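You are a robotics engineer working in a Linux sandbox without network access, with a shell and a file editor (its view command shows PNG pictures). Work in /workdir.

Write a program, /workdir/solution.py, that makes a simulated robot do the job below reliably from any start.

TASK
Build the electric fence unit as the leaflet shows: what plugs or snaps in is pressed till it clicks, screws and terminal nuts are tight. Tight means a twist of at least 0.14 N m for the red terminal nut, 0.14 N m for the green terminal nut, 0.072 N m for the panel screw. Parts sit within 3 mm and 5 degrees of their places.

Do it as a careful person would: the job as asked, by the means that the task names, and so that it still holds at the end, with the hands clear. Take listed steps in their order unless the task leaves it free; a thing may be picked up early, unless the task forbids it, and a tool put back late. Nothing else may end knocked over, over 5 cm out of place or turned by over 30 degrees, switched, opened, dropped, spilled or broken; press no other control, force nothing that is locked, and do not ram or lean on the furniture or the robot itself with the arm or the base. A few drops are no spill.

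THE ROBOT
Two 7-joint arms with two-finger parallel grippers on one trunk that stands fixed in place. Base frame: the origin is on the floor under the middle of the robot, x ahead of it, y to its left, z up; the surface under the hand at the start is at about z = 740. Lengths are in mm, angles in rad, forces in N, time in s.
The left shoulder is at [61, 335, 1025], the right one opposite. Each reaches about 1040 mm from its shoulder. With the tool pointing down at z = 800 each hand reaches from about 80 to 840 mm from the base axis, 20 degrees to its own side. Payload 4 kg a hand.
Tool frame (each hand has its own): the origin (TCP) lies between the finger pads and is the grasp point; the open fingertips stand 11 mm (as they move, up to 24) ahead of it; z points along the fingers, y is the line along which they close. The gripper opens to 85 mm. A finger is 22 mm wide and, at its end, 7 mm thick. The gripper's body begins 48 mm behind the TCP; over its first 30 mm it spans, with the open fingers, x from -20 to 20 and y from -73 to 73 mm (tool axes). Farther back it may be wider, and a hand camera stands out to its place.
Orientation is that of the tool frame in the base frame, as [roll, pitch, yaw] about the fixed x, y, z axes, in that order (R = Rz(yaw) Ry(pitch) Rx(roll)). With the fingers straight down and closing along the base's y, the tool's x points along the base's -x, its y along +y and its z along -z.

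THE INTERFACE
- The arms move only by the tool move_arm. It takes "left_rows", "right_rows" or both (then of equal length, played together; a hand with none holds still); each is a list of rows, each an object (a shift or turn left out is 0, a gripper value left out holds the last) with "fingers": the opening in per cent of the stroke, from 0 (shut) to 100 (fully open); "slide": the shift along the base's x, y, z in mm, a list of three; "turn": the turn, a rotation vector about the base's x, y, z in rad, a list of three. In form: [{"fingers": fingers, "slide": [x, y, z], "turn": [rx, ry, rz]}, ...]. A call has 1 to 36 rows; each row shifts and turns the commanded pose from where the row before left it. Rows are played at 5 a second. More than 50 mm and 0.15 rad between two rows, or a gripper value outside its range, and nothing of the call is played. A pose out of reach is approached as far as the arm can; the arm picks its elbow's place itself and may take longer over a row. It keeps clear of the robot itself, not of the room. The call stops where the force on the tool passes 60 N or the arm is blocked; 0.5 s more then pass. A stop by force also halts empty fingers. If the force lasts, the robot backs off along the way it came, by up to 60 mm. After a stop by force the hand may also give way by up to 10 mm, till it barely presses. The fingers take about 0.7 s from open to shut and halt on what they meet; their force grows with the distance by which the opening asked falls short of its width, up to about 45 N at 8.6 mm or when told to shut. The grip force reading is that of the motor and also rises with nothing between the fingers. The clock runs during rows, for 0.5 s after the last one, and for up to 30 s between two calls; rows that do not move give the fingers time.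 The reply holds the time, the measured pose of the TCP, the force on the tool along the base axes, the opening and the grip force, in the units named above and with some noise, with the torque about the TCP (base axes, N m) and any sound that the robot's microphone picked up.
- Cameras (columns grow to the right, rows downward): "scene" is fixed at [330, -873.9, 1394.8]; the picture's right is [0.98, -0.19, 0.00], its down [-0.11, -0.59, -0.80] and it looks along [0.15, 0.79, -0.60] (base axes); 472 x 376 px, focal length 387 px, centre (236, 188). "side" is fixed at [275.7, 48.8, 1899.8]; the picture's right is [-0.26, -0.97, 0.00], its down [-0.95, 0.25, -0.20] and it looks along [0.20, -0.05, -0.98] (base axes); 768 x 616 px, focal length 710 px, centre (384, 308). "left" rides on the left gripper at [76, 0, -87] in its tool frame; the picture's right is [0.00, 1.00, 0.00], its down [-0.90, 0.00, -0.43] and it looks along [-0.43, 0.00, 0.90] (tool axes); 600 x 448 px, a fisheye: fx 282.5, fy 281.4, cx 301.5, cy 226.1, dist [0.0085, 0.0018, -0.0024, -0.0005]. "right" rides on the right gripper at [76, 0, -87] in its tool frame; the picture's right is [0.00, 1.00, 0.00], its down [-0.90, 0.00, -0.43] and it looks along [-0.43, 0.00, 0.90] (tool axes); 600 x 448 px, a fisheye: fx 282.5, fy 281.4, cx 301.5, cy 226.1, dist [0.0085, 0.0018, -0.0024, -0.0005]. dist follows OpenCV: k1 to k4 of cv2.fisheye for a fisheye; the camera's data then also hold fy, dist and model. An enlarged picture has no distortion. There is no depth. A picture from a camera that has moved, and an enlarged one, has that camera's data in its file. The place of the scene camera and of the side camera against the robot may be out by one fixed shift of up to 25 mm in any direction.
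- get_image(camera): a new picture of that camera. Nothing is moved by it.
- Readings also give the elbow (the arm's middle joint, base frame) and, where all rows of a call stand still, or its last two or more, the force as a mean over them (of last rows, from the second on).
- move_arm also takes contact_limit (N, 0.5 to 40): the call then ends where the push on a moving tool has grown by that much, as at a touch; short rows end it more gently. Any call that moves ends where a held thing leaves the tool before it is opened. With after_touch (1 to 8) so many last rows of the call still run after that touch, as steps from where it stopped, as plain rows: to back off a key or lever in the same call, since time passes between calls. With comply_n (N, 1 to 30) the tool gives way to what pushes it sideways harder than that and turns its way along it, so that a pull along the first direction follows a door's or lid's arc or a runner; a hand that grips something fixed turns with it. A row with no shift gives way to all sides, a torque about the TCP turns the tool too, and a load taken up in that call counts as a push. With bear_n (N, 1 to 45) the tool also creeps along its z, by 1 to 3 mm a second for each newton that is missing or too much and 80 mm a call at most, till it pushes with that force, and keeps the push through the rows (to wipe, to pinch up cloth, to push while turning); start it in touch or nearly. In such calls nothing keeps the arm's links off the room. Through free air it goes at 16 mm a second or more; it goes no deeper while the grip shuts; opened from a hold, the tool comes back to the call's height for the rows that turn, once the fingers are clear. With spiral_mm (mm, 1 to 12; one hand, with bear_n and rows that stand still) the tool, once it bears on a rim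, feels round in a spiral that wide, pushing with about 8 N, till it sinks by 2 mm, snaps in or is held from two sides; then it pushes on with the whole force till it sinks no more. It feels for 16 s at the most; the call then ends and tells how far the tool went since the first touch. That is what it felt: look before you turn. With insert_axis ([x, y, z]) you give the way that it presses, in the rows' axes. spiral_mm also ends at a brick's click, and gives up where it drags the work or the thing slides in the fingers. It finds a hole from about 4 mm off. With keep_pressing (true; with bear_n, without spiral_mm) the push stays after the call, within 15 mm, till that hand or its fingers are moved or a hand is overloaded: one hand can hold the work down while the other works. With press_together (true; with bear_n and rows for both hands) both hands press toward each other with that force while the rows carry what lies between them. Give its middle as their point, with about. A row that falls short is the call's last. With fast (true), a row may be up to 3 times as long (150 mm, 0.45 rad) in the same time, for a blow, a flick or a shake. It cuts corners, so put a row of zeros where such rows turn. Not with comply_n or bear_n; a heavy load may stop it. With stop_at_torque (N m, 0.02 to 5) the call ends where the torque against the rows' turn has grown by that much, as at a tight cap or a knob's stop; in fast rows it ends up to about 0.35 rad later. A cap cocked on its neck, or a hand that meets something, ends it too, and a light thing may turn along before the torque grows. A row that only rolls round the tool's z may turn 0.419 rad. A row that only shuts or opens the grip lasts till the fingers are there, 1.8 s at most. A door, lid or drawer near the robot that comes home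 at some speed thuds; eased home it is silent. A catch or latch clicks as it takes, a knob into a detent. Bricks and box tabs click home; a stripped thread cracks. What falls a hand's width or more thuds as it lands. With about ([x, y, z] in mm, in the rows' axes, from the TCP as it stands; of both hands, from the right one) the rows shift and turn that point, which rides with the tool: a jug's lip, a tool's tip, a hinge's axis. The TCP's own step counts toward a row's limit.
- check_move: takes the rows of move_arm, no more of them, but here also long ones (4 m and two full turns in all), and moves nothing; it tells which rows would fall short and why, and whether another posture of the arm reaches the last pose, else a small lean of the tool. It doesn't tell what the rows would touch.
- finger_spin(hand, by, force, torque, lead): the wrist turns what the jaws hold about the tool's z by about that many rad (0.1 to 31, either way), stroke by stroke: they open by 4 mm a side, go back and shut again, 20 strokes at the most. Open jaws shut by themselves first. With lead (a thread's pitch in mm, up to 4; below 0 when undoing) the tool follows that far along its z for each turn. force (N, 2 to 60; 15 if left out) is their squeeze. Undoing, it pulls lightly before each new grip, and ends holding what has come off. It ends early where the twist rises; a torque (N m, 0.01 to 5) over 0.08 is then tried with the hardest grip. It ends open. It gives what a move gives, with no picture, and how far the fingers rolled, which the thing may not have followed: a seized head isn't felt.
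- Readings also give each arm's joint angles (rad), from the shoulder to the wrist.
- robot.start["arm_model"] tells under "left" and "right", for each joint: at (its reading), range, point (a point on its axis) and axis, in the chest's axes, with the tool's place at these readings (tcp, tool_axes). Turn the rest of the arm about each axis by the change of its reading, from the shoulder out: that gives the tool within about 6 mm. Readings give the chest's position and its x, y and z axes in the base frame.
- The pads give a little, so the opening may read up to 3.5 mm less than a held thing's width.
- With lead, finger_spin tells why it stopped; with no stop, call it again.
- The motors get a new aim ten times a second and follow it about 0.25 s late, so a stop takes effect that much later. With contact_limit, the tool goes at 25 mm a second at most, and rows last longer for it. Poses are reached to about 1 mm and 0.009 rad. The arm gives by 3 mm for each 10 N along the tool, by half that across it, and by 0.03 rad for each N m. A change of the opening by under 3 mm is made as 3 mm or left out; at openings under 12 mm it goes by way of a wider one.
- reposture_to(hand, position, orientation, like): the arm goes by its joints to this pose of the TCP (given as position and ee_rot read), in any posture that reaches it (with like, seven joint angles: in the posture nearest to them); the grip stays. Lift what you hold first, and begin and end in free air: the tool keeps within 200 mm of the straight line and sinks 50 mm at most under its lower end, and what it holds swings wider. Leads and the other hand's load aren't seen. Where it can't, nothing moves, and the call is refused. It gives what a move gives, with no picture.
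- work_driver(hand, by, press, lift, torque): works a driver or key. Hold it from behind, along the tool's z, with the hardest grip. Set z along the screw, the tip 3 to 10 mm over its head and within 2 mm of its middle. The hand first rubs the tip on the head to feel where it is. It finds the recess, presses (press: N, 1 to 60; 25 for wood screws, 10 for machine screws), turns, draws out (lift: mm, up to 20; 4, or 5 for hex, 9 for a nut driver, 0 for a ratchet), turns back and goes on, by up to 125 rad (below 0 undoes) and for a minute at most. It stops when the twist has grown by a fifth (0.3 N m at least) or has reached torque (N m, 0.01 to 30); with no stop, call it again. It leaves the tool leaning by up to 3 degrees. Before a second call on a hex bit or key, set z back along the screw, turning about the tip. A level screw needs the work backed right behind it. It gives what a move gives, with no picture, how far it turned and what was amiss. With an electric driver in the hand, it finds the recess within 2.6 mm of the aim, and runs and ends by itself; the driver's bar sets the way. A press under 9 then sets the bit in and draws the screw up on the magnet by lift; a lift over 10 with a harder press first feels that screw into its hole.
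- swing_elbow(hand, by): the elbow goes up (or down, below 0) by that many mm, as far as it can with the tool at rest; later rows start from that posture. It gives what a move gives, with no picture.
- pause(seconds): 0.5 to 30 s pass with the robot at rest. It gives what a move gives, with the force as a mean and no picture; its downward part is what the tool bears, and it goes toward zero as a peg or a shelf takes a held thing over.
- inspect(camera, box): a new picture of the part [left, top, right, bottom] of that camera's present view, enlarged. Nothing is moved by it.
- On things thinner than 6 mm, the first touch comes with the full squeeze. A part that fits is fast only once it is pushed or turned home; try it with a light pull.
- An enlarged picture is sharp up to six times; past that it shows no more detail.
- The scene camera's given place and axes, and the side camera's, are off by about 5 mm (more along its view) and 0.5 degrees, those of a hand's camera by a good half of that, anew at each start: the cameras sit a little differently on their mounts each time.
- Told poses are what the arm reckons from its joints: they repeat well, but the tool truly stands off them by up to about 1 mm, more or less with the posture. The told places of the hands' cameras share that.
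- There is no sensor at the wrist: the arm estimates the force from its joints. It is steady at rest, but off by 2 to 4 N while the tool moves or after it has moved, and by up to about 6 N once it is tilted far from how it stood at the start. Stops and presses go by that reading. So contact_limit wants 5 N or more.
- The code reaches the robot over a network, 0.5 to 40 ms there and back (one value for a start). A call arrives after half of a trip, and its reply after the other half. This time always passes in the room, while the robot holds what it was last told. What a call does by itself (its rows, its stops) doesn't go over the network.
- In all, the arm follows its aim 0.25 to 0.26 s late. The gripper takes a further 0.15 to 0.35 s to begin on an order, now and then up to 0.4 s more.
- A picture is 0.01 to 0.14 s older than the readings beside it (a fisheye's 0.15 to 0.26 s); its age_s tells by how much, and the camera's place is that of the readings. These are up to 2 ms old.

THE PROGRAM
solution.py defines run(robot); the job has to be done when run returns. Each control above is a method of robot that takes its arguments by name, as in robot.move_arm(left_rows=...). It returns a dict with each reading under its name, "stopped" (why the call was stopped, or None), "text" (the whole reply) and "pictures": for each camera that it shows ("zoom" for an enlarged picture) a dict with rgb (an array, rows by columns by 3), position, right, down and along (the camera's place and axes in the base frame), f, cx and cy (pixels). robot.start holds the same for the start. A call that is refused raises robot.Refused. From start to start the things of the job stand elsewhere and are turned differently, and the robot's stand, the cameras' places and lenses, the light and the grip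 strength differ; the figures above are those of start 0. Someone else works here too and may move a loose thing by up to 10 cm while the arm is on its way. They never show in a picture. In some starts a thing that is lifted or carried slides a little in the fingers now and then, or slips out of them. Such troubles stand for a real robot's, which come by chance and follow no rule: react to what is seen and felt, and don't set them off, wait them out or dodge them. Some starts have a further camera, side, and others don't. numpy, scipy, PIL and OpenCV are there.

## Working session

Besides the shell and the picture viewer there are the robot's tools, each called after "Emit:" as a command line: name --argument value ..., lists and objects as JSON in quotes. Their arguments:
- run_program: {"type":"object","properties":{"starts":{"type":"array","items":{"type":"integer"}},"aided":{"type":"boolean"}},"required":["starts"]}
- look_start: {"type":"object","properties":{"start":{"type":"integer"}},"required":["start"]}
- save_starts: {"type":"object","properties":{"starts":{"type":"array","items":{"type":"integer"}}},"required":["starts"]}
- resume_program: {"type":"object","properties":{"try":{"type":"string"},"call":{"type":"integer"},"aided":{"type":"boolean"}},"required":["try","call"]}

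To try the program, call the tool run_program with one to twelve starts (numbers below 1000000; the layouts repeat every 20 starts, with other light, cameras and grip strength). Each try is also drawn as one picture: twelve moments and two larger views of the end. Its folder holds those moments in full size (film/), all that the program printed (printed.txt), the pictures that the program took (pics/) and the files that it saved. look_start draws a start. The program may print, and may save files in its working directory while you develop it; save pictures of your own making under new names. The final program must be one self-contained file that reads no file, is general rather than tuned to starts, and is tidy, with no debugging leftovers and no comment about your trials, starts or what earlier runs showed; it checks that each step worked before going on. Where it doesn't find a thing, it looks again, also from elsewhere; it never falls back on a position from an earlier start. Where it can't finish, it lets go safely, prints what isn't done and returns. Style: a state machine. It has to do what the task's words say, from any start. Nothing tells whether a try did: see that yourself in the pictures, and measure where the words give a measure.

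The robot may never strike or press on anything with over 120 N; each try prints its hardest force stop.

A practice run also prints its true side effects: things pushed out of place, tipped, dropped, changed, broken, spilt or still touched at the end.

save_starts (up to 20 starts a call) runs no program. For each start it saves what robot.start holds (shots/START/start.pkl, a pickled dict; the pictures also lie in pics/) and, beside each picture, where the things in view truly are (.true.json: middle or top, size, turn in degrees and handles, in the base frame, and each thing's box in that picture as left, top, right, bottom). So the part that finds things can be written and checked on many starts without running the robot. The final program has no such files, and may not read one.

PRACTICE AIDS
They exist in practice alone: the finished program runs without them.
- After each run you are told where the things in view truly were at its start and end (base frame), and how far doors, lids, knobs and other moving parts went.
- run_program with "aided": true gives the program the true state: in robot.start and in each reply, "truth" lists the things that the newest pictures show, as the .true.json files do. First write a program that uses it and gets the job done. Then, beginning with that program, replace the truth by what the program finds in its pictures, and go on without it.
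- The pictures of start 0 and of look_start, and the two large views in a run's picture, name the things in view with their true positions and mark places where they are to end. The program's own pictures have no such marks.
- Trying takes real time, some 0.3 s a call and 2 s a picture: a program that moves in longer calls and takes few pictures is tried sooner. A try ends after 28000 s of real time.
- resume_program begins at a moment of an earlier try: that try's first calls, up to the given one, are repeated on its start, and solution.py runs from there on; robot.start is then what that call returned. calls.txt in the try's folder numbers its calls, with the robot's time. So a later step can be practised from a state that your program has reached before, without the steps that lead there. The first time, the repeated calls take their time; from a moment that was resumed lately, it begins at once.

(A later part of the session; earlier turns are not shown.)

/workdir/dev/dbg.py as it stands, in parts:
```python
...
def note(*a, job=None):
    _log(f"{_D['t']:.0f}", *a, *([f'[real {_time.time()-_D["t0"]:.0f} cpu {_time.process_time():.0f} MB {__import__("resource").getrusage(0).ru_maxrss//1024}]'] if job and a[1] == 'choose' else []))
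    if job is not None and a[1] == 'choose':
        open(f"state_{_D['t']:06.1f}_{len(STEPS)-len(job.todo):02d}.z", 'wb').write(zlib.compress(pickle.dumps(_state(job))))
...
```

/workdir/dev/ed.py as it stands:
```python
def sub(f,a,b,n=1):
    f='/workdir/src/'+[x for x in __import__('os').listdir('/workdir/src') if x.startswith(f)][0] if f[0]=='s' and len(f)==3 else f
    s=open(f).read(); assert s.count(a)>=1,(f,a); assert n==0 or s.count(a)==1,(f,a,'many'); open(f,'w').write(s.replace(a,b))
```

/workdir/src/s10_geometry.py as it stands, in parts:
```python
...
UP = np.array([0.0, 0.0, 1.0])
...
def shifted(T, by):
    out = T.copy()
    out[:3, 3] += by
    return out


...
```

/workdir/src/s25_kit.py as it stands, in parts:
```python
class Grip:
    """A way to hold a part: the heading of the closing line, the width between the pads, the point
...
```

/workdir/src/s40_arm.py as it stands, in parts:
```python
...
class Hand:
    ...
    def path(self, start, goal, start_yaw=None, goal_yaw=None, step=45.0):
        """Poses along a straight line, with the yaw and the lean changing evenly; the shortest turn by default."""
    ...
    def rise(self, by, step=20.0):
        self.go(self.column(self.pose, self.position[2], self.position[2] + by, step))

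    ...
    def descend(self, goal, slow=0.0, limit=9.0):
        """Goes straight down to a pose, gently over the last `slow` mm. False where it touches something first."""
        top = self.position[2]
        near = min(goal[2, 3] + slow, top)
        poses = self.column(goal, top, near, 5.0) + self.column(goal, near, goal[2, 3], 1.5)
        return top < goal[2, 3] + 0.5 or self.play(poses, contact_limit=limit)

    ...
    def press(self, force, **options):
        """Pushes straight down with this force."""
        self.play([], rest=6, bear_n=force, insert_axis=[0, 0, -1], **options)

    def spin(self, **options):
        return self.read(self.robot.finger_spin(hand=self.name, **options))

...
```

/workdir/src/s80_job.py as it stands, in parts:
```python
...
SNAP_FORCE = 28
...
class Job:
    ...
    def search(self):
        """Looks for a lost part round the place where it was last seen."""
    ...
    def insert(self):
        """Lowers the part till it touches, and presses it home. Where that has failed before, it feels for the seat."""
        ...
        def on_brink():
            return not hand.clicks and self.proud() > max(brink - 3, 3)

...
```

```bash
cd /workdir; cat dev/dbg.py; cat dev/build.py
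```

```text
import pickle, time as _time, traceback, base64, zlib
np.set_printoptions(precision=2, suppress=True, linewidth=200)
_D = dict(t=0.0, n=0, t0=_time.time())
def _log(*a):
    with open('log.txt', 'a') as f: print(*a, file=f)
def _state(job):
    b = job.bench
    return dict(housing=b.housing, fitted=[(k.name, T) for k, T in b.fitted], loose=[(p.kind.name, p.pose, p.sure) for p in b.loose], rack=b.rack, slots={k.name: T for k, T in b.slots.items()},
                table=b.table, unknown=b.unknown, clutter=b.clutter, todo=len(job.todo), hand=job.hand.name, t=_D['t'], hands={h.name: (h.mount, h.table_rgb, h.shoulder) for h in job.hands})
def note(*a, job=None):
    _log(f"{_D['t']:.0f}", *a, *([f'[real {_time.time()-_D["t0"]:.0f} cpu {_time.process_time():.0f} MB {__import__("resource").getrusage(0).ru_maxrss//1024}]'] if job and a[1] == 'choose' else []))
    if job is not None and a[1] == 'choose':
        open(f"state_{_D['t']:06.1f}_{len(STEPS)-len(job.todo):02d}.z", 'wb').write(zlib.compress(pickle.dumps(_state(job))))
def trace(h, r):
    _D['t'] = r.get('time', _D['t'])
    extra = {k: v for k, v in r.items() if v is not None and not k.startswith(('left_', 'right_', 'chest', 'arm_')) and k not in ('text', 'pictures', 'time') and 'joints allow' not in k}
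    _log(f"      ~{_D['t']:.1f}", h.name[0], h.position.round(1), 'F', h.force, 'w', h.opening, 'tw', round(h.twist(h.pose), 1), 'q', np.array(r[h.name + '_joint angles']).round(1), extra or '')
def keep(job, name, views, items):
    for v in views if job.todo else ():
        _D['n'] += 1
        f = f"v{_D['n']:03d}_{name}_{job.todo[0].kind.name.replace(' ', '')}"
        pickle.dump(dict(jpg=cv2.imencode('.jpg', v.image.rgb, [1, 96])[1], lens=vars(v.lens), tool=v.tool, camera=v.camera, table_rgb=v.image.table_rgb, opening=job.hand.opening,
                         items=[(_name(m), T) for m, T in items or []], blockers=[(_name(m), T) for m, T in v.blockers], held=job.held), open(f + '.vw', 'wb'))
def _kinds(): return {k.name: k for k in globals().values() if isinstance(k, Kind)}
def _name(m):
    for k in _kinds().values():
        if k.model is m: return k.name
    return 'rack' if m is RACK else 'empty' if m is EMPTY_HOUSING else 'fingers'
RESUME = None
import os
if 'FAST' in globals():
    def tighten(self):
        self.progress.fast = True; return self.verify
    Job.tighten = tighten
    MOST_SETBACKS = 5
    _stop = Job.stop
    def stop(self):
        if len(self.todo) > 1 and self.todo[0].kind not in (PANEL, BOARD) and self.held is None and self.bench.housing is not None:
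            note('SKIPPED', self.todo.pop(0).kind.name); self.progress = Progress()
            return self.choose
        return _stop(self)
    Job.stop = stop
def run(robot):
    try:
        if RESUME is None: return Job(robot).run()
        st = pickle.loads(zlib.decompress(base64.b64decode(RESUME))); K = _kinds()
        class R:
            def __init__(s): s.start = dict(robot.start); s.start.setdefault('arm_model', {n: {'point': [None, v[2] - np.array(robot.start['chest position'])]} for n, v in st['hands'].items()})
            def __getattr__(s, k): return getattr(robot, k)
        job = Job(R()); b = job.bench
        b.housing, b.rack, b.table, b.unknown = st['housing'], st['rack'], st['table'], st['unknown']
        b.slots = {K[n]: T for n, T in st.get('slots', {}).items()}
        b.clutter = st.get('clutter', b.unknown > TABLE)
        b.fitted = [(K[n], T) for n, T in st['fitted']]
        for n, T, known in st['loose']: b.loose.append(Part(K[n], T, known))
        for h in job.hands:
            h.mount, h.table_rgb, _ = st['hands'][h.name]
            if h.name == st['hand']: job.hand = h
        job.todo = job.todo[len(STEPS) - st['todo']:][:RESUME_STEPS]; job.relief = b.relief(); job.state = job.choose; job.run()
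    except Exception:
        _log(traceback.format_exc()); raise
"""build.py [-d] [-r STATEFILE NSTEPS] [tails]: -d enables the '#D ' lines and adds dev/dbg.py"""
import sys,glob,re,base64,os
args=sys.argv[1:]; dbg='-d' in args; args=[a for a in args if a!='-d']; tail=''
if '-r' in args:
    i=args.index('-r'); f=glob.glob(args[i+1])[0]; n=int(args[i+2]); del args[i:i+3]; dbg=True
    tail=f"\nRESUME = {base64.b64encode(open(f,'rb').read())!r}\nRESUME_STEPS = {n}\n"
    t=float(os.path.basename(f).split('_')[1]); calls=[l.split() for l in open(os.path.dirname(f)+'/calls.txt')]
    print('resume at call',[c[0] for c in calls if c[-1] in('move_arm','swing_elbow') and float(c[1])<=t+0.06][-1])
mods=sorted(glob.glob('/workdir/src/s*.py'))
src='\n\n'.join(open(f).read().strip('\n')+'\n' for f in mods)
src=re.sub(r'(?m)^( *)#D ',r'\1',src) if dbg else re.sub(r'(?m)^ *#D .*\n','',src)
if '-f' in args: args.remove('-f'); src+='\nFAST = 1\n'
for t in (['dbg'] if dbg else [])+args: src+='\n\n'+open(f'/workdir/dev/{t}.py').read()
src+=tail
open('/workdir/solution.py','w').write(src); compile(src,'solution.py','exec'); print(len(src.splitlines()),'lines')
```

```bash
cd /workdir; dev/lg 030_start82 1350 1400 all | cut -c1-200; echo; dev/lg 030_start85 1015 1055 all | cut -c1-200
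```

```text
1350   parent [-0.   -0.03  0.54] -0.05 0.85
1350   verify black rocker [-0.22  0.03  0.  ] [ 0.32  0.07 -0.02] 0.81
1350 == choose black rocker [real 2348 cpu 71 MB 501]
1350 == sight black rocker
      ~1352.8 r [ 486.6 -206.4  878.3] F [-0.4  1.1  1.4] w 84.8 tw 0.0 q [ 0.1  0.5 -0.2  1.8  0.1  0.9 -0.1]
1353   sight [ 0.5  -0.13 -0.9 ] 0.5 lean 0 0.86
1353 == prepare black rocker
1353   holds 242 56 56
1353   plan right direct  cost 0.9 grasp 0.0 24 lean [-0.03 -0.12  0.  ] [-0.  0.  0.]
1353 == approach black rocker
      ~1355.8 r [ 527.4 -193.3  816.8] F [-1.1 -1.6  0.3] w 31.9 tw 1.1 q [-0.   0.7 -0.5  1.7  0.4  0.8  0.7]
1356   hover [0.39 0.08 0.91] -0.1 0.91
      ~1357.3 r [ 528.1 -193.9  817.1] F [ 0.  -1.1  0.8] w 31.9 tw 1.0 q [-0.   0.7 -0.5  1.7  0.4  0.8  0.7]
      ~1360.1 r [ 527.5 -193.6  776. ] F [ 0.3 -0.8  0. ] w 31.9 tw 1.0 q [ 0.   0.8 -0.4  1.7  0.5  0.7  0.7]
1360 == take black rocker
      ~1361.2 r [ 527.5 -193.6  775.9] F [ 0.2 -0.8  0.1] w 23.9 tw 1.0 q [ 0.   0.8 -0.4  1.7  0.5  0.7  0.7]
      ~1362.4 r [ 528.  -193.5  796.2] F [ 0.3 -0.1  2. ] w 23.9 tw 1.0 q [ 0.   0.8 -0.4  1.7  0.4  0.8  0.7]
1362 == carry black rocker
      ~1364.2 r [ 527.1 -193.9  893.1] F [-0.1 -0.9 -0.2] w 23.9 tw 1.0 q [-0.   0.6 -0.5  1.6  0.4  1.   0.8]
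      ~1367.1 r [589.3  83.5 893. ] F [ 0.3 -1.   0.6] w 23.9 tw 0.9 q [ 0.5  1.1 -0.5  0.7  0.4  1.5  0.8]
      ~1368.2 r [590.1  82.7 879.9] F [0.2 0.1 0.4] w 23.9 tw 0.9 q [ 0.5  1.1 -0.5  0.7  0.4  1.4  0.8]
1368 == align black rocker
      ~1369.0 r [589.9  83.  880.3] F [0.2 0.2 0.3] w 23.9 tw 0.9 q [ 0.5  1.1 -0.5  0.7  0.4  1.4  0.8]
1369   in hand [ 0.22 -0.36  0.34] raw 0.9 [-0.05  0.2   0.08] 0.93 0.93
1369   parent [-0.39  0.02  0.03] -0.04 0.92
      ~1371.1 r [588.6  83.9 880.4] F [ 0.2 -0.3  0.5] w 23.9 tw 0.9 q [ 0.5  1.1 -0.5  0.7  0.4  1.4  0.7]
      ~1372.5 r [588.1  83.9 880.2] F [-0.4 -1.2  1.2] w 23.9 tw 0.9 q [ 0.5  1.1 -0.5  0.7  0.4  1.4  0.7]
1372 == insert black rocker
      ~1376.2 r [589.   83.8 851.5] F [-0.4 -0.5  5.1] w 23.9 tw 0.9 q [ 0.5  1.1 -0.5  0.7  0.4  1.4  0.7]
1376   touch 0.2 True
      ~1378.0 r [588.9  84.1 851.2] F [-4.5 -4.1 18.1] w 23.9 tw 0.9 q [ 0.5  1.1 -0.5  0.7  0.4  1.4  0.7]
1378   pressed 0 -0.1 0 [ 0.21  0.44 -0.11]
      ~1379.7 r [589.  84. 851.] F [-7.2 -6.6 27.7] w 23.9 tw 0.9 q [ 0.5  1.1 -0.5  0.7  0.4  1.4  0.7] {'heard': 'snap'}
1380   pressed 28 -0.3 1 [ 0.31  0.34 -0.31]
1380 == release black rocker
      ~1382.2 r [588.8  84.  851.6] F [ 0.6 -1.2  1.2] w 28.8 tw 0.9 q [ 0.5  1.1 -0.5  0.7  0.4  1.4  0.7] {'heard': 'pop'}
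      ~1383.3 r [589.1  83.5 864.4] F [-0.5 -0.1  0.7] w 28.8 tw 0.9 q [ 0.5  1.1 -0.5  0.7  0.4  1.4  0.7]
1383 == secure black rocker
1383 == verify black rocker
      ~1384.1 r [589.1  83.3 880.5] F [-0.1 -0.4  0.4] w 28.8 tw 0.9 q [ 0.5  1.1 -0.5  0.7  0.4  1.4  0.7]
      ~1385.8 r [588.6  82.4 916.5] F [-0.1 -0.3  0.3] w 85.3 tw 0.9 q [ 0.5  1.1 -0.5  0.6  0.4  1.5  0.8]
1386   parent [-0.03  0.23  0.21] -0.04 0.79
1386   verify black rocker [ 0.17 -0.31  0.  ] [ 0.03 -0.15  0.04] 0.75
1386 == choose black rocker [real 2430 cpu 73 MB 501]
1386 == sight black rocker
      ~1389.4 r [ 559.9 -239.7  878.2] F [-0.2 -0.5 -0.5] w 85.3 tw -0.0 q [ 0.   0.6 -0.2  1.5  0.2  1.  -0.1]
1389   sight [ 0.93 -0.36  0.16] 0.4 lean 0 0.83
1389 == prepare black rocker
1389   holds 187 56 28
1389   plan right direct  cost 0.8 grasp 0.0 24 lean [-0.07 -0.06  0.  ] [-0.  0.  0.]
1389 == approach black rocker
      ~1391.4 r [ 603.1 -233.   817.8] F [ 0.3 -0.7  0.4] w 31.9 tw -0.4 q [ 0.1  0.8 -0.1  1.4  0.1  0.9 -0.4]
1391   hover [-0.24 -0.94 -0.43] 0.1 0.94
      ~1392.9 r [ 601.9 -233.7  818.1] F [ 0.1 -0.4  1.6] w 31.9 tw -0.4 q [ 0.1  0.8 -0.1  1.4  0.1  0.9 -0.4]
      ~1395.6 r [ 602.  -234.1  776.4] F [-0.6 -0.6  0.7] w 31.9 tw -0.4 q [ 0.1  0.9 -0.1  1.5  0.1  0.8 -0.4]
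1396 == take black rocker
      ~1396.8 r [ 602.2 -234.1  776.4] F [-0.7 -0.8  0.9] w 23.9 tw -0.4 q [ 0.1  0.9 -0.1  1.5  0.1  0.8 -0.4]
      ~1398.0 r [ 602.2 -234.   797.4] F [ 0.3 -1.7  1.5] w 23.9 tw -0.4 q [ 0.1  0.8 -0.1  1.4  0.1  0.9 -0.4]
1398 == carry black rocker
      ~1399.8 r [ 602.4 -234.1  894.2] F [ 0.8  0.3 -0.6] w 23.9 tw -0.4 q [ 0.1  0.7 -0.1  1.3  0.1  1.1 -0.4]

      ~1015.1 r [411.9 -95.8 847. ] F [ 0.2  0.5 -1.3] w 31.5 tw -0.1 q [ 0.6  0.5 -0.1  1.9  0.   0.7 -0.1]
      ~1019.0 r [410.8 -96.  776.5] F [ 0.5 -0.3 -2.3] w 31.5 tw -0.1 q [ 0.6  0.7 -0.   1.9  0.1  0.5 -0.1]
1019 == take black rocker
      ~1020.1 r [410.7 -96.1 776.5] F [ 0.4 -0.4 -2.2] w 24.1 tw -0.1 q [ 0.6  0.7 -0.   1.9  0.1  0.5 -0.1]
      ~1021.3 r [410.8 -95.3 796.5] F [-0.1  1.3 -4.4] w 24.1 tw -0.1 q [ 0.6  0.6 -0.   1.9  0.1  0.6 -0.1]
1021 == carry black rocker
      ~1022.8 r [411.  -95.5 872.8] F [-0.2  1.4 -2.9] w 24.1 tw -0.1 q [ 0.5  0.5 -0.1  1.9  0.   0.8 -0.1]
      ~1025.4 r [488.5  57.5 881.2] F [-0.6  0.8 -2.9] w 24.1 tw 0.8 q [ 0.6  0.8 -0.3  1.2  0.3  1.1  0.7]
      ~1026.1 r [489.2  56.9 879.8] F [-1.1  1.1 -2.1] w 24.1 tw 0.8 q [ 0.6  0.8 -0.3  1.2  0.3  1.1  0.7]
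1026 == align black rocker
      ~1026.8 r [489.1  57.  880.1] F [-1.   1.  -2.1] w 24.1 tw 0.8 q [ 0.6  0.8 -0.3  1.2  0.3  1.1  0.7]
1027   in hand [ 0.3  -0.33  0.21] raw 0.5 [-0.19 -0.08 -0.12] 0.88 0.88
1027   parent [-0.21 -0.1   0.13] 0.14 0.87
      ~1028.8 r [488.5  57.2 880. ] F [ 0.7  1.2 -1.4] w 24.1 tw 0.8 q [ 0.6  0.8 -0.3  1.2  0.2  1.1  0.7]
      ~1030.2 r [488.1  57.1 879.7] F [ 0.   0.4 -2. ] w 24.1 tw 0.8 q [ 0.6  0.8 -0.3  1.3  0.3  1.1  0.7]
      ~1031.5 r [488.2  57.6 880.9] F [ 0.3  2.  -2.7] w 24.1 tw 0.8 q [ 0.6  0.8 -0.3  1.2  0.2  1.1  0.7]
1032 == insert black rocker
      ~1035.5 r [488.8  57.2 851.8] F [-0.1  1.4 -0.4] w 24.1 tw 0.8 q [ 0.6  0.8 -0.3  1.3  0.3  1.1  0.7] {'stopped': "stopped in row 16 (right hand): the force on the tool changed by as much as was
1036   touch 0.1 False
      ~1037.2 r [489.   57.7 851.4] F [-4.2 -2.4 17.6] w 24.1 tw 0.8 q [ 0.6  0.8 -0.3  1.3  0.3  1.1  0.7]
1037   pressed 0 -0.3 0 [ 0.68  0.38 -0.34]
      ~1038.9 r [488.8  57.5 851.3] F [-6.1 -4.6 27.5] w 24.1 tw 0.8 q [ 0.6  0.8 -0.3  1.3  0.3  1.1  0.7] {'heard': 'snap'}
1039   pressed 28 -0.4 1 [ 0.48  0.18 -0.44]
1039 == release black rocker
      ~1041.0 r [488.7  57.5 851.8] F [-0.7  1.2 -1.8] w 28.7 tw 0.8 q [ 0.6  0.8 -0.3  1.3  0.3  1.1  0.7] {'heard': 'pop'}
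      ~1042.3 r [488.6  57.  868.8] F [-0.9  1.  -2. ] w 28.7 tw 0.8 q [ 0.6  0.8 -0.3  1.3  0.3  1.1  0.7]
1042 == secure black rocker
1042 == verify black rocker
      ~1043.1 r [488.3  57.5 880.6] F [-0.7  2.  -2.1] w 28.7 tw 0.8 q [ 0.6  0.8 -0.3  1.2  0.3  1.1  0.7]
      ~1044.2 r [488.2  62.8 916.2] F [-0.3  1.3 -1.6] w 85.0 tw 0.8 q [ 0.6  0.8 -0.3  1.2  0.2  1.2  0.7]
1044   parent [-0.02 -0.25  0.15] 0.1 0.78
1044   verify black rocker [ 0.56 -0.1   0.  ] [ 0.39 -0.23  0.36] 0.86
1044 == choose black rocker [real 1805 cpu 55 MB 520]
1044 == sight black rocker
      ~1047.3 r [ 340.  -138.5  878.3] F [ 1.1  2.  -1.7] w 85.0 tw 0.0 q [ 0.5  0.3 -0.1  2.1  0.1  0.7 -0. ]
1047   sight [-0.48 -0.2  -0.21] 0.2 lean 0 0.91
1047 == prepare black rocker
1047   holds 240 56 56
1047   plan right direct  cost 0.4 grasp 0.0 24 lean [-0.09  0.1   0.  ] [-0. -0.  0.]
1047 == approach black rocker
      ~1050.8 r [ 373.4 -113.1  818.3] F [-0.2 -0.1 -3.2] w 31.5 tw -1.2 q [ 0.7  0.5  0.2  2.  -0.2  0.6 -1. ]
1051   hover [-0.17 -0.62 -0.2 ] 0.0 0.88
      ~1052.4 r [ 372.6 -115.3  818.8] F [-0.2  0.1 -2.5] w 31.5 tw -1.2 q [ 0.7  0.5  0.2  2.  -0.2  0.6 -1. ]
      ~1053.7 r [ 372.5 -113.6  817.9] F [-0.4  1.1 -0.5] w 31.5 tw -1.2 q [ 0.7  0.5  0.2  2.1 -0.2  0.6 -1. ]
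      ~1055.0 r [ 372.8 -115.5  818.2] F [-0.1  1.  -1.5] w 31.5 tw -1.2 q [ 0.7  0.5  0.2  2.1 -0.2  0.6 -1. ]
```

```bash
cd /workdir; python3 - <<'E'
import re,glob
# for every rocker: lines of plan, touch, pressed, and heard
for run in sorted(glob.glob('runs/030_start*')):
    print('---',run)
    step='';out=[]
    for l in open(run+'/log.txt'):
        if '== choose' in l:
            if out and 'rocker' in step: print(step, ' | '.join(out))
            step=re.sub(r' \[real.*','',l.split('== choose')[1].strip()); out=[]
        elif l.startswith('      ~'):
            m=re.search(r"'heard': '(.*?)'",l)
            if m: out.append('H:'+m.group(1))
        else:
            w=l.split()
            if len(w)>1 and w[1] in('touch','pressed'): out.append(' '.join(w[1:4]))
            elif len(w)>1 and w[1]=='plan': out.append('g'+re.search(r'grasp (\S+ \S+)',l).group(1)+' '+re.sub(r'\s+',' ',l.split('lean')[1].strip()))
            elif len(w)>2 and w[2] in ('release','push'): out.append(w[2])
E
```

```text
--- runs/030_start66
red rocker g1.7 18 [-5.23 -2.89 0. ] [ 0.01 -6. 0. ] | touch 0.9 False | pressed 0 0.6 | H:snap | pressed 28 -0.4 | release
black rocker g5.8 22 [ 7.25 -27.05 0. ] [ 7.25 -27.05 0. ] | touch -2.1 True | release | g0.0 24 [ 0.07 -0.03 0. ] [0. 0. 0.] | touch 0.2 True | H:snap | pressed 0 -1.0 | release
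black rocker g1.7 18 [ 13.77 -14.45 0. ] [ 14.14 -14.14 0. ] | touch -1.4 True | release | g0.0 24 [0.04 0.14 0. ] [0. 0. 0.] | touch 0.6 True | H:snap | pressed 0 -0.7 | release
black rocker g0.0 24 [ 0.05 -0.15 0. ] [-0. -0. 0.] | touch 0.1 True | H:snap | pressed 0 -1.0 | release
--- runs/030_start68
red rocker g0.0 24 [ -7.41 -18.63 0. ] [ -0. -20. 0.] | touch 0.3 True | release | g0.0 24 [0.11 0.25 0. ] [0. 0. 0.] | touch 0.7 False | H:snap | pressed 0 -0.2 | release
black rocker g0.0 24 [ 0.01 -0.01 0. ] [ 0. -0. 0.] | touch -0.1 True | H:snap | pressed 0 -0.6 | release
black rocker g1.2 24 [ -2.82 -11.72 0. ] [-12. 0.01 0. ] | touch 1.6 False | H:snap | pressed 0 0.4 | release
black rocker g2.0 24 [-4.48 -4.15 0. ] [ 6. -0. 0.]
black rocker g0.0 24 [-4.11 -4.66 0. ] [-6. 0. 0.] | touch 1.1 False | H:snap | pressed 0 0.0 | release
--- runs/030_start72
red rocker g1.7 18 [ 11.54 -16.45 0. ] [ 14.14 -14.14 0. ] | touch -0.2 True | release | g0.0 24 [ 0.1 -0.24 0. ] [0. 0. 0.] | touch 0.5 True | H:snap | pressed 0 -0.6 | release
black rocker g0.0 24 [-0.15 -0.05 0. ] [0. 0. 0.]
black rocker g0.0 24 [0.08 0.04 0. ] [0. 0. 0.] | touch 0.5 False | H:snap | pressed 0 -0.6 | release
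black rocker g0.0 24 [-0.11 -0.01 0. ] [0. 0. 0.] | touch 1.0 False | H:snap | pressed 0 -0.0 | release
black rocker g0.0 24 [ 0.02 -0.15 0. ] [-0. -0. 0.] | touch 0.4 True | H:snap | pressed 0 -0.7 | release
--- runs/030_start74
red rocker g0.0 24 [-0.07 -0.07 0. ] [-0. -0. 0.] | touch 0.6 True | H:snap | pressed 0 -0.6 | release
black rocker g2.0 24 [-3.82 -4.66 0. ] [6. 0. 0.] | touch 0.7 True | H:snap | pressed 0 -0.4 | release
black rocker g0.0 24 [-0. 0.07 0. ] [-0. -0. 0.] | touch 0.3 True | H:snap | pressed 0 -0.6 | release
black rocker g2.9 29 [ -0. -24. 0.] [ 16.97 -16.97 0. ] | touch -1.7 True | release | g0.0 24 [ 0.19 -0.36 0. ] [-0. -0. 0.] | touch 0.6 True | H:snap | pressed 0 -0.4 | release
--- runs/030_start77
red rocker g0.0 24 [ 5.62 -2.09 0. ] [ 4.24 -4.24 0. ] | touch -0.8 True | release | g0.0 24 [0.12 0.09 0. ] [0. 0. 0.] | touch 0.8 True | pressed 0 -0.5 | pressed 28 -0.5 | pressed 36 -0.6 | release | H:snap | push
black rocker g2.0 24 [ -5.83 -10.63 0. ] [-12. -0.05 0. ] | touch 0.4 True | H:snap | pressed 0 -0.7 | release
black rocker g0.0 24 [ -0.08 -19.99 0. ] [ 14.14 -14.14 0. ] | touch -1.1 True | release | g1.2 24 [-8.33 8.68 0. ] [12. 0.06 0. ] | touch 1.0 True | pressed 0 0.9 | pressed 28 0.8 | pressed 36 0.8 | release | push | H:snap
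black rocker g0.0 24 [ 4.33 -4.28 0. ] [6. 0.02 0. ] | touch 1.0 True | H:snap | pressed 0 -0.1 | release
--- runs/030_start81
red rocker g0.0 24 [-0.13 0.07 0. ] [ 0. -0. 0.] | touch 0.8 True | H:snap | pressed 0 -0.0 | release
black rocker g0.0 24 [ 0.08 -0.06 0. ] [0. 0. 0.] | touch 0.8 True | pressed 0 0.7 | pressed 28 0.6 | pressed 36 0.6 | release | push | H:snap
black rocker g0.0 24 [ 4.08 -4.61 0. ] [6. 0.02 0. ] | touch 0.3 True | pressed 0 -0.9 | pressed 28 -1.0 | pressed 36 -1.0 | release | H:snap | push
black rocker g0.0 24 [ 0.07 -0.01 0. ] [-0. 0. 0.] | touch 0.3 True | pressed 0 0.0 | H:snap | pressed 28 -0.7 | release
--- runs/030_start82
red rocker g0.0 24 [ 5.26 -2.67 0. ] [ 6. -0.01 0. ]
red rocker g0.0 24 [ 5.58 -2.76 0. ] [ 6. -0.01 0. ] | touch 0.5 True | pressed 0 0.2 | H:snap | pressed 28 -0.8 | release
black rocker g0.0 24 [0.05 0.08 0. ] [-0. 0. 0.] | touch -0.2 True | pressed 0 -0.3 | pressed 28 -0.4 | pressed 36 -0.4 | release | push | H:snap
black rocker g0.0 24 [-0.03 -0.12 0. ] [-0. 0. 0.] | touch 0.2 True | pressed 0 -0.1 | H:snap | pressed 28 -0.3 | release | H:pop
black rocker g0.0 24 [-0.07 -0.06 0. ] [-0. 0. 0.] | touch 0.8 True | H:snap | pressed 0 -0.2 | release
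--- runs/030_start83
red rocker g0.0 24 [-0.15 -0.18 0. ] [-0. -0. 0.] | touch 0.8 True | H:snap | pressed 0 -0.5 | release
black rocker g0.0 24 [0.05 0.06 0. ] [-0. -0. 0.] | touch 0.3 True | H:snap | pressed 0 -0.9 | release
black rocker g0.0 24 [-0.05 -0.1 0. ] [-0. -0. 0.] | touch 0.2 True | pressed 0 -0.7 | pressed 28 -0.8 | pressed 36 -0.8 | release | push | H:snap
black rocker g0.0 24 [-0.07 0.02 0. ] [-0. 0. 0.] | touch 1.0 False | H:snap | pressed 0 -0.5 | release
--- runs/030_start85
red rocker g0.0 24 [-0.07 -0.21 0. ] [-0. -0. 0.] | touch 0.4 True | H:snap | pressed 0 -0.6 | release
black rocker g1.2 24 [ 0. -0.04 0. ] [-0. -0. 0.] | touch 0.1 False | pressed 0 -0.3 | H:snap | pressed 28 -0.4 | release | H:pop
black rocker g0.0 24 [-0.09 0.1 0. ] [-0. -0. 0.] | touch 0.3 False | pressed 0 -0.7 | pressed 28 -0.7 | pressed 36 -0.8 | release | push | H:snap
black rocker g0.0 24 [ 0.06 -0.09 0. ] [-0. -0. 0.] | touch -0.1 False | H:snap | pressed 0 -0.7 | release
--- runs/030_start90
red rocker g0.5 18 [ 0.19 -0. 0. ] [-0. 0. 0.] | touch 0.8 True | H:snap | pressed 0 -0.4 | release
black rocker g0.0 24 [ 0.16 -0.16 0. ] [-0. -0. 0.] | touch 0.7 False | pressed 0 0.5 | H:snap | pressed 28 -0.5 | release
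black rocker g0.0 24 [-0.14 -0.07 0. ] [-0. -0. 0.] | touch 0.8 True | pressed 0 0.5 | H:snap | pressed 28 -0.4 | release
black rocker g0.8 24 [ -2.31 -11.89 0. ] [12. 0.02 0. ] | touch 1.7 False | pressed 0 1.2 | H:snap | pressed 28 0.1 | release
```

```bash
cd /workdir; python3 - <<'E'
import re,glob
for run in sorted(glob.glob('runs/030_start*')):
    print('---',run)
    step='';out=[]
    for l in open(run+'/log.txt'):
        if '== choose' in l or '== stop' in l:
            if out and ('screw' in step or 'nut' in step): print(step, ' | '.join(out))
            step=re.sub(r' \[real.*','',l.split('==')[1].strip())[7:]; out=[]
        elif l.startswith('      ~'):
            m=re.search(r"'heard': '(.*?)'",l)
            if m: out.append('H:'+m.group(1))
        else:
            w=l.split()
            if len(w)>1 and w[1]=='spin': out.append(f"S{w[2]} r{w[3]} ={w[4]} h{w[7]}"+(' T' if 'twist' in l else '' if w[8]=='None' else ' ?'+' '.join(w[8:14])))
            elif len(w)>2 and w[1:3]==['panel','felt']: out.append('p'+w[3])
            elif len(w)>1 and w[1]=='SETBACK': out.append('X' if 'do not reach' in l else 'XX')
E
```

```text
--- runs/030_start66
screw p1.3 | S0.105 r15.708 =15.7 h3.8 | X | p1.6 | S0.105 r6.946 =22.7 h1.6 T | p1.6 | S0.105 r14.329 =37.0 h1.9 T | p1.4 | S0.086 r0.035 =37.0 h2.3 T
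screw p1.6 | S0.105 r15.533 =15.5 h4.2 | p1.6 | S0.105 r15.533 =31.1 h1.8 | p1.6 | S0.105 r10.367 =41.4 h1.7 T | p1.8 | S0.105 r7.365 =48.8 h2.2 T | p1.6 | S0.086 r1.222 =50.0 h2.3 T | p1.7 | S0.086 r0.052 =50.1 h2.7 T
red nut S0.3 r15.359 =15.4 h5.5 | S0.3 r15.359 =30.7 h5.5 | S0.3 r6.754 =37.5 h2.7 T | S0.3 r0.017 =37.5 h0.1 T
green nut S0.3 r15.359 =15.4 h3.9 | S0.3 r15.359 =30.7 h2.7 | S0.3 r6.161 =36.9 h1.8 T | S0.3 r0.0 =36.9 h0.6 T
--- runs/030_start68
screw p2.1 | S0.105 r15.708 =15.7 h4.4 | p2.2 | S0.105 r15.708 =31.4 h2.3 | p2.0 | S0.105 r6.301 =37.7 h2.4 T | p2.0 | S0.105 r0.192 =37.9 h2.9 T | p1.9 | S0.086 r0.035 =37.9 h2.6 T
screw X | X | p1.7 | S0.105 r15.359 =15.4 h4.4 | p1.7 | S0.105 r13.666 =29.0 h1.9 | p1.7 | S0.105 r8.325 =37.3 h1.8 T | p1.8 | S0.105 r5.969 =43.3 h2.1 T | X | X | p1.7 | S0.086 r0.035 =43.4 h2.7 T
red nut S0.3 r15.359 =15.4 h2.9 | S0.3 r15.359 =30.7 h0.8 | S0.3 r6.144 =36.9 h-0.1 T | S0.3 r0.035 =36.9 h-0.2 T
green nut S0.3 r13.788 =13.8 h16.6 ?the grip shut on nothing | S0.3 r15.359 =29.1 h6.8 | S0.3 r7.959 =37.1 h1.6 T | S0.3 r0.297 =37.4 h-0.5 T | S0.246 r0.035 =37.4 h0.1 T
--- runs/030_start72
screw p2.4 | S0.105 r15.882 =15.9 h5.3 | p2.2 | S0.105 r12.881 =28.8 h2.5 | p2.4 | S0.105 r8.622 =37.4 h2.6 T | p2.4 | S0.105 r0.297 =37.7 h3.5 T | p2.1 | S0.086 r0.035 =37.7 h3.4 T
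screw p1.7 | S0.105 r15.533 =15.5 h4.0 | p1.8 | S0.105 r6.336 =21.9 h1.7 T | p1.5 | S0.105 r13.945 =35.8 h1.9 | p1.6 | S0.105 r0.663 =36.5 h2.8 T | p1.8 | S0.086 r0.035 =36.5 h2.6 T
red nut S0.3 r15.533 =15.5 h4.8 | S0.3 r15.533 =31.1 h1.8 | S0.3 r6.336 =37.4 h0.5 T | S0.3 r0.209 =37.6 h-0.3 T | S0.246 r0.017 =37.6 h0.3 T
green nut S0.3 r15.359 =15.4 h2.9 | S0.3 r15.359 =30.7 h1.4 | S0.3 r7.051 =37.8 h-0.6 T | S0.3 r0.017 =37.8 h-0.3 T
--- runs/030_start74
screw p1.3 | S0.105 r15.359 =15.4 h4.5 | p1.3 | S0.105 r8.604 =24.0 h1.6 | p1.3 | S0.105 r12.706 =36.7 h1.6 T | p1.1 | S0.105 r0.017 =36.7 h2.3 T
screw X | p1.6 | S0.105 r15.359 =15.4 h4.0 | p1.6 | S0.105 r8.971 =24.3 h2.0 | p1.7 | S0.105 r12.235 =36.6 h1.6 T | p1.5 | S0.105 r0.035 =36.6 h2.4 T
red nut S0.3 r15.359 =15.4 h5.3 | S0.3 r15.359 =30.7 h2.0 | S0.3 r6.859 =37.6 h0.0 T | S0.3 r0.035 =37.6 h0.1 T
green nut S0.3 r15.359 =15.4 h3.2 | S0.3 r15.359 =30.7 h2.6 | S0.3 r7.173 =37.9 h-1.1 T | S0.3 r0.017 =37.9 h0.5 T
--- runs/030_start77
screw p1.9 | S0.105 r15.708 =15.7 h4.6 | p1.9 | S0.105 r15.708 =31.4 h2.0 | p1.7 | S0.105 r8.186 =39.6 h2.2 T | p1.8 | S0.105 r0.384 =40.0 h2.8 T | p1.9 | S0.086 r0.384 =40.4 h2.6 T | p1.8 | S0.086 r0.297 =40.7 h2.7 T | p1.8 | S0.086 r0.384 =41.1 h2.4 T | X | p1.8 | S0.086 r0.384 =41.4 h2.8 T | XX | p1.6 | S0.086 r0.384 =41.8 h2.3 T | p1.7 | S0.086 r0.384 =42.2 h2.2 T | p1.5 | S0.086 r0.384 =42.6 h2.3 T | p1.7 | S0.086 r0.384 =43.0 h2.5 T | p1.5 | S0.086 r0.384 =43.4 h2.3 T | X | p1.5 | S0.086 r0.384 =43.7 h2.2 T | p1.5 | S0.086 r0.384 =44.1 h2.2 T | p1.5 | S0.086 r0.384 =44.5 h2.3 T | XX | p1.7 | S0.086 r0.384 =44.9 h2.4 T | p1.6 | S0.086 r1.257 =46.1 h2.5 T | X | p1.4 | S0.086 r0.419 =46.6 h2.8 T | p1.4 | S0.086 r0.908 =47.5 h2.5 T | p1.4 | S0.086 r0.925 =48.4 h2.5 T | p1.5 | S0.086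 r1.239 =49.6 h2.3 T | X | p1.6 | S0.086 r4.276 =53.9 h2.4 T | p1.5 | S0.086 r0.017 =53.9 h2.6 T
screw p2.2 | S0.105 r15.359 =15.4 h4.1 | p2.1 | S0.105 r15.359 =30.7 h2.6 | p2.0 | S0.105 r6.981 =37.7 h2.7 T | p2.2 | S0.105 r7.086 =44.8 h2.4 T | p2.1 | S0.086 r0.384 =45.2 h3.4 T | X | p2.5 | S0.086 r0.384 =45.6 h2.6 T | p2.2 | S0.086 r0.384 =45.9 h3.2 T | p2.4 | S0.086 r0.803 =46.7 h2.3 T | XX | p1.7 | S0.086 r0.035 =46.8 h2.8 T
red nut S0.3 r15.359 =15.4 h4.1 | S0.3 r15.359 =30.7 h1.3 | S0.3 r6.72 =37.4 h0.8 T | S0.3 r0.035 =37.5 h0.7 T
green nut S0.3 r15.359 =15.4 h4.6 | S0.3 r15.359 =30.7 h2.5 | S0.3 r6.161 =36.9 h2.3 T | S0.3 r0.035 =36.9 h0.7 T
--- runs/030_start81
screw p2.2 | S0.105 r15.882 =15.9 h5.6 | p2.5 | S0.105 r12.584 =28.5 h2.5 | p2.4 | S0.105 r8.308 =36.8 h3.0 T | p2.5 | S0.105 r0.209 =37.0 h3.6 T | p2.7 | S0.086 r0.209 =37.2 h3.6 T | p2.5 | S0.086 r0.035 =37.2 h3.4 T
screw X | p1.0 | S0.105 r15.533 =15.5 h3.1 | X | p1.4 | S0.105 r13.84 =29.4 h2.0 | p1.3 | S0.105 r8.29 =37.7 h1.8 T | X | p1.0 | S0.105 r4.695 =42.4 h1.4 T | p1.1 | S0.086 r0.541 =42.9 h1.7 T | X | p1.4 | S0.086 r1.292 =44.2 h1.6 T | p1.3 | S0.086 r1.536 =45.7 h1.8 T | p1.4 | S0.086 r1.71 =47.4 h2.4 T | XX | p1.4 | S0.086 r0.035 =47.5 h2.7 T
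red nut S0.3 r15.533 =15.5 h3.4 | S0.3 r15.533 =31.1 h1.4 | S0.3 r6.336 =37.4 h0.2 T | S0.3 r0.035 =37.4 h0.1 T
green nut S0.3 r15.359 =15.4 h2.9 | S0.3 r15.359 =30.7 h1.6 | S0.3 r7.051 =37.8 h-0.4 T | S0.3 r0.297 =38.1 h0.2 T | S0.246 r0.209 =38.3 h1.8 T | S0.246 r0.017 =38.3 h0.9 T
--- runs/030_start82
screw p2.1 | S0.105 r15.882 =15.9 h3.3 | p2.1 | S0.105 r13.614 =29.5 h2.6 | p2.0 | S0.105 r7.418 =36.9 h1.9 T | p2.0 | S0.105 r0.035 =36.9 h2.9 T
screw p0.8 | S0.105 r15.359 =15.4 h3.1 | X | X | X | X | p0.8 | S0.105 r9.355 =24.7 h0.9 | X | X | p0.7 | S0.105 r10.559 =35.3 h0.9 | X | X | X | X | X | p0.6 | S0.105 r0.646 =35.9 h1.7 T | p0.7 | S0.105 r0.035 =36.0 h1.6 T
red nut S0.3 r15.359 =15.4 h4.0 | S0.3 r15.359 =30.7 h0.9 | S0.3 r7.051 =37.8 h0.1 T | S0.3 r0.035 =37.8 h-0.5 T
green nut S0.3 r15.359 =15.4 h4.3 | S0.3 r15.359 =30.7 h1.3 | S0.3 r7.156 =37.9 h-0.8 T | S0.3 r0.035 =37.9 h0.2 T
--- runs/030_start83
screw p1.4 | S0.105 r15.708 =15.7 h3.5 | p1.5 | S0.105 r8.238 =23.9 h1.5 | X | p1.9 | S0.105 r13.614 =37.6 h2.4 T | p1.9 | S0.105 r3.368 =40.9 h2.7 T | p2.0 | S0.086 r3.159 =44.1 h2.5 T | p1.7 | S0.086 r0.559 =44.6 h2.2 T | p1.9 | S0.086 r1.536 =46.2 h2.2 T | p1.8 | S0.086 r0.035 =46.2 h3.1 T
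screw p1.3 | S0.105 r16.057 =16.1 h3.5 | p1.5 | S0.105 r16.057 =32.1 h1.5 | p1.4 | S0.105 r6.859 =39.0 h1.7 T | p1.3 | S0.105 r3.718 =42.7 h2.2 T | p1.2 | S0.086 r1.012 =43.7 h2.4 T | p1.6 | S0.086 r0.035 =43.7 h2.3 T
red nut S0.3 r15.882 =15.9 h3.2 | S0.3 r15.882 =31.8 h1.3 | S0.3 r5.794 =37.6 h1.8 T | S0.3 r0.035 =37.6 h0.1 T
green nut S0.3 r15.882 =15.9 h3.5 | S0.3 r15.882 =31.8 h0.8 | S0.3 r5.794 =37.6 h1.3 T | S0.3 r0.035 =37.6 h0.3 T
--- runs/030_start85
screw p2.1 | S0.105 r15.359 =15.4 h5.5 | p2.0 | S0.105 r13.945 =29.3 h2.4 | p1.9 | S0.105 r7.837 =37.1 h2.5 T | p2.2 | S0.105 r0.035 =37.2 h3.2 T
screw p1.8 | S0.105 r16.057 =16.1 h4.9 | p1.9 | S0.105 r15.359 =31.4 h2.1 | p1.9 | S0.105 r5.515 =36.9 h2.1 T | p2.0 | S0.105 r0.035 =37.0 h3.0 T
red nut XX
red nut XX
red nut XX
red nut S0.3 r15.708 =15.7 h3.5 | S0.3 r15.708 =31.4 h2.4 | S0.3 r5.62 =37.0 h0.3 T | S0.3 r0.035 =37.1 h0.1 T
green nut S0.3 r15.708 =15.7 h4.4 | S0.3 r15.708 =31.4 h2.0 | S0.3 r5.794 =37.2 h0.2 T | S0.3 r0.035 =37.2 h-0.4 T
--- runs/030_start90
screw p1.6 | S0.105 r15.533 =15.5 h3.9 | p1.6 | S0.105 r12.392 =27.9 h1.5 | p1.8 | S0.105 r8.343 =36.3 h1.6 T | p1.5 | S0.105 r0.559 =36.8 h2.3 T | p1.3 | S0.086 r0.035 =36.9 h2.8 T
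screw p1.4 | S0.105 r15.708 =15.7 h3.0 | p1.4 | S0.105 r15.533 =31.2 h2.2 | p1.4 | S0.105 r9.495 =40.7 h1.6 T | p1.3 | S0.105 r9.512 =50.2 h1.8 T | p1.4 | S0.086 r0.035 =50.3 h2.5 T
red nut S0.3 r15.359 =15.4 h4.1 | S0.3 r15.359 =30.7 h1.6 | S0.3 r7.051 =37.8 h0.2 T | S0.3 r0.035 =37.8 h0.0 T
green nut S0.3 r15.359 =15.4 h3.0 | S0.3 r15.359 =30.7 h1.8 | S0.3 r7.173 =37.9 h0.2 T | S0.3 r0.017 =37.9 h0.3 T
```

```bash
cd /workdir; python3 - <<'E'
import sys; sys.path.insert(0,'dev')
from ed import sub
sub('s40',"        self.clicks = 0\n","        self.latched = False\n")
sub('s40',"""        self.clicks += any(word in str(reply.get("heard")) for word in ("snap", "click"))
""","""        for sound in re.findall("snap|click|pop", str(reply.get("heard"))):
            self.latched = sound != "pop"
""")
sub('s40','''"""One arm with its gripper and camera: its last readings, and moves to absolute poses."""''','''"""One arm with its gripper and camera: its last readings, and moves to absolute poses.
    `latched` tells whether the last sound at its work was that of a catch taking, not of one coming loose."""''')
sub('s80',"""        hand.clicks = 0
        untouched""","""        hand.latched = False
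        untouched""")
sub('s80',"return not hand.clicks and self.proud()","return not hand.latched and self.proud()")
sub('s80',"if not hand.clicks and not on_brink():","if not hand.latched and not on_brink():")
sub('s80',"""        progress.fast = step.snaps and hand.clicks > 0
        if not progress.fast and (self.proud() > 3""","""        if not (step.snaps and hand.latched) and (self.proud() > 3""")
sub('s80',"hand.clicks, hand.position","hand.latched, hand.position",0)
sub('s80',"""        self.hand.rise(step.hover + 5, 12)
""","""        self.hand.rise(step.hover + 5, 12)
        self.progress.fast = step.snaps and self.hand.latched
""")
sub('s80','''        hand.clicks = 0
        if self.proud() < self.todo[0].entry + 2:
            hand.press(SNAP_FORCE + 6)
        proud = self.proud()
        #D note('  pushed', round(proud, 1), hand.clicks)
        progress.fast = progress.in_seat = hand.clicks > 0 or abs(proud) < 1.5
        hand.rise(30, 10)
''','''        hand.latched = False
        for force in (SNAP_FORCE + 4, SNAP_FORCE + 14):
            if not hand.latched and self.proud() < self.todo[0].entry + 2:
                hand.press(force)
        proud = self.proud()
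        hand.rise(30, 10)
        #D note('  pushed', round(proud, 1), hand.latched)
        progress.fast = progress.in_seat = hand.latched or abs(proud) < 1.5
''')
sub('s25',"[Grip(X, 24, 16.5, (3.6, 2.6)), Grip(Y, 18, 16.5, (3.6, 2.6))]","[Grip(X, 24, 16.5, (2.7, 1.8)), Grip(Y, 18, 16.5, (2.7, 1.8))]")
sub('s25',"13, 30, (1.5, 3), 15, snaps=True)","13, 30, (0, 1.5, 3), 15, snaps=True)")
sub('s80',"hand.descend(shifted(self.home, -3 * UP), 10, 6) or","hand.descend(shifted(self.home, -6 * UP), 13, 6) or")
E
cat src/s00_head.py; dev/lg 030_start68 1985 2060 all | cut -c1-330
```

```text
import copy
import functools
import itertools
import math

import cv2
import numpy as np
from scipy import ndimage
from scipy.optimize import least_squares
from scipy.spatial import ConvexHull
from scipy.spatial.transform import Rotation
      ~2016.6 l [736.   16.5 880.6] F [-1.1 -0.3 -0.5] w 0.0 tw -0.3 q [ 0.4  1.2 -0.   0.4  0.   1.4  0.3] {'stopped': 'the grip shut on nothing', 'fingers rolled': 13.788, 'strokes': 6}
2017   spin 0.3 13.788 13.8 over home 16.6 the grip shut on nothing
      ~2017.9 l [736.   16.5 880.5] F [-1.5  0.  -1.4] w 34.0 tw -0.3 q [ 0.4  1.2 -0.   0.4  0.   1.4  0.3]
      ~2019.0 l [737.5  16.6 882.3] F [-1.1  0.8 -0.5] w 34.0 tw 0.0 q [ 0.4  1.2  0.   0.4 -0.   1.4  0. ]
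      ~2019.8 l [737.5  16.7 881.8] F [-0.7  0.8 -0.6] w 34.0 tw 0.0 q [ 0.4  1.2  0.   0.4 -0.   1.4  0. ] {'left hand out of reach, approached as far as the arm can': 'row 1'}
2020 == straddle green nut
      ~2021.1 l [739.2  16.8 881.7] F [ 0.3 -1.  -0.9] w 34.0 tw -0.0 q [ 0.4  1.2  0.   0.4 -0.   1.4  0. ]
      ~2022.5 l [737.9  16.3 882.1] F [-1. -1. -1.] w 34.0 tw 0.0 q [ 0.4  1.2  0.   0.4 -0.   1.4  0. ]
      ~2024.2 l [737.8  16.8 867.5] F [-0.3  1.1 -0.1] w 34.0 tw 0.0 q [ 0.4  1.2  0.   0.4 -0.   1.4  0. ]
      ~2025.7 l [737.8  16.9 867.7] F [0.6 0.3 0.1] w 25.6 tw -0.0 q [ 0.4  1.2  0.   0.4 -0.   1.4  0. ]
2026 == turn green nut
```

```bash
cd /workdir; python3 - <<'E'
import sys; sys.path.insert(0,'dev')
from ed import sub
sub('s00',"import math\n","import math\nimport re\n")
sub('s80','''        """Runs it down its thread for a while. It is tight once it holds the twist without turning on. Where the
        fingers slip on it short of the full twist, four fifths of that will do."""
        hand, step, progress = self.hand, self.todo[0], self.progress
        thread = step.thread
        torque = thread.torque * (1 if progress.stalls < 2 and progress.turned < 1.15 * thread.angle else 0.82)
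''','''        """Runs it down its thread for a while. It is tight once it holds the twist without turning on. Where the
        fingers slip on it short of the full twist, a smaller margin over the twist required will do."""
        hand, step, progress = self.hand, self.todo[0], self.progress
        thread = step.thread
        torque = thread.torque * np.interp(progress.turned / thread.angle, (1.1, 1.2, 1.9, 2.0), (1, 0.82, 0.82, 0.75))
''')
sub('s80','''        reply = hand.spin(by=19, force=20, torque=torque, lead=float(lead))
        stalled = "twist" in str(reply["stopped"])
        progress.turned += max(reply["fingers rolled"], 0.01)
        progress.stalls += stalled
''','''        reply = hand.spin(by=19, force=20 if torque > 0.08 else 50, torque=float(torque), lead=float(lead))
        stalled, rolled = "twist" in str(reply["stopped"]), reply["fingers rolled"]
        tight = stalled and rolled < (1.0 if progress.stalled else 0.15)
        progress.turned += max(rolled, 0.01)
        progress.stalled = stalled
''')
sub('s80','''        if stalled and reply["fingers rolled"] < 0.15:
            return self.gauge
        if progress.spins % 8:
            return self.straddle
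        progress.turned *= progress.stalls > 0
''','''        if tight:
            return self.gauge
        if progress.spins % 9:
            return self.straddle
        progress.turned *= stalled
''')
sub('s80',"self.alignments = self.spins = self.stalls = 0","self.alignments = self.spins = 0")
sub('s80',"self.in_seat = self.fast = False","self.in_seat = self.fast = self.stalled = False")
E
dev/lg 030_start90 425 545 | cut -c1-170
```

```text
425 == take yellow fuse
427 == carry yellow fuse
433 == align yellow fuse
434   in hand [ 0.65  0.18 -0.61] raw -2.9 [ 1.44 -0.09 -0.41] 0.98 0.98
434   parent [ 0.5  -0.11 -0.85] 0.06 0.9
438 == insert yellow fuse
442   touch 6.9 False
444   pressed 0 5.8 0 [0.29 0.69 5.79]
444 == withdraw yellow fuse
445 == align yellow fuse
446   in hand [-0.   -0.27 -0.34] raw -2.3 [ 0.11 -0.04 -0.08] 0.98 0.98
446   parent [-0.25  0.02 -0.54] 0.02 0.9
446 == insert yellow fuse
449   touch 5.8 False
451   pressed 0 4.7 0 [0.89 1.03 4.73]
469   pressed 2.5 2.1 0 [0.79 4.03 2.13]
471   pressed 28 -1.9 0 [ 1.19  5.13 -1.87]
472   pressed 36 -2.7 0 [ 1.09  5.13 -2.67]
473   in hand [0.18 1.42 4.7 ] raw 6.6 [-0.03  0.29  0.38] 0.97 0.0
473   beside [1.48 6.59 1.49] 0.1 0.97
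473 == withdraw yellow fuse
475 == align yellow fuse
476   in hand [0.97 4.36 4.66] raw 5.1 [ 2.31 -0.67  2.58] 0.76 0.68
476   parent [ 1.27 -4.41  0.89] 2.19 0.53
480 == insert yellow fuse
483   touch 9.3 False
485   pressed 0 9.3 0 [ 10.09 -20.12   9.25]
503   pressed 2.5 9.1 0 [ 13.49 -21.52   9.05]
522   pressed 5.0 9.6 0 [  9.09 -17.02   9.55]
522 == withdraw yellow fuse
523 == align yellow fuse
524   in hand [-1.46 -2.85 -6.48] raw -7.0 [20.96 -1.63 -0.93] 0.54 0.94
524   parent [-1.67  4.38 -0.62] -0.03 0.9
526 == insert yellow fuse
529   touch 5.9 False
531   pressed 0 0.3 1 [0.85 0.59 0.35]
531 == release yellow fuse
534 == secure yellow fuse
534 == verify yellow fuse
536   parent [-0.51  0.78 -1.13] -0.25 0.87
536   verify yellow fuse [0.63 0.72 0.  ] [-0.21 -0.04 -1.17] 0.81
536 == choose panel [real 904 cpu 47 MB 493]
536 == sight panel
544   sight [0.54 0.29 0.89] 0.0 lean 0 0.92
544 == prepare panel
544   holds 12 42 0
544   plan left via [562. 242.] tilt 0  cost 7.3 grasp 0.0 16 lean [-27.95 -11.38   0.  ] [30. -0.  0.]
544 == approach panel
```

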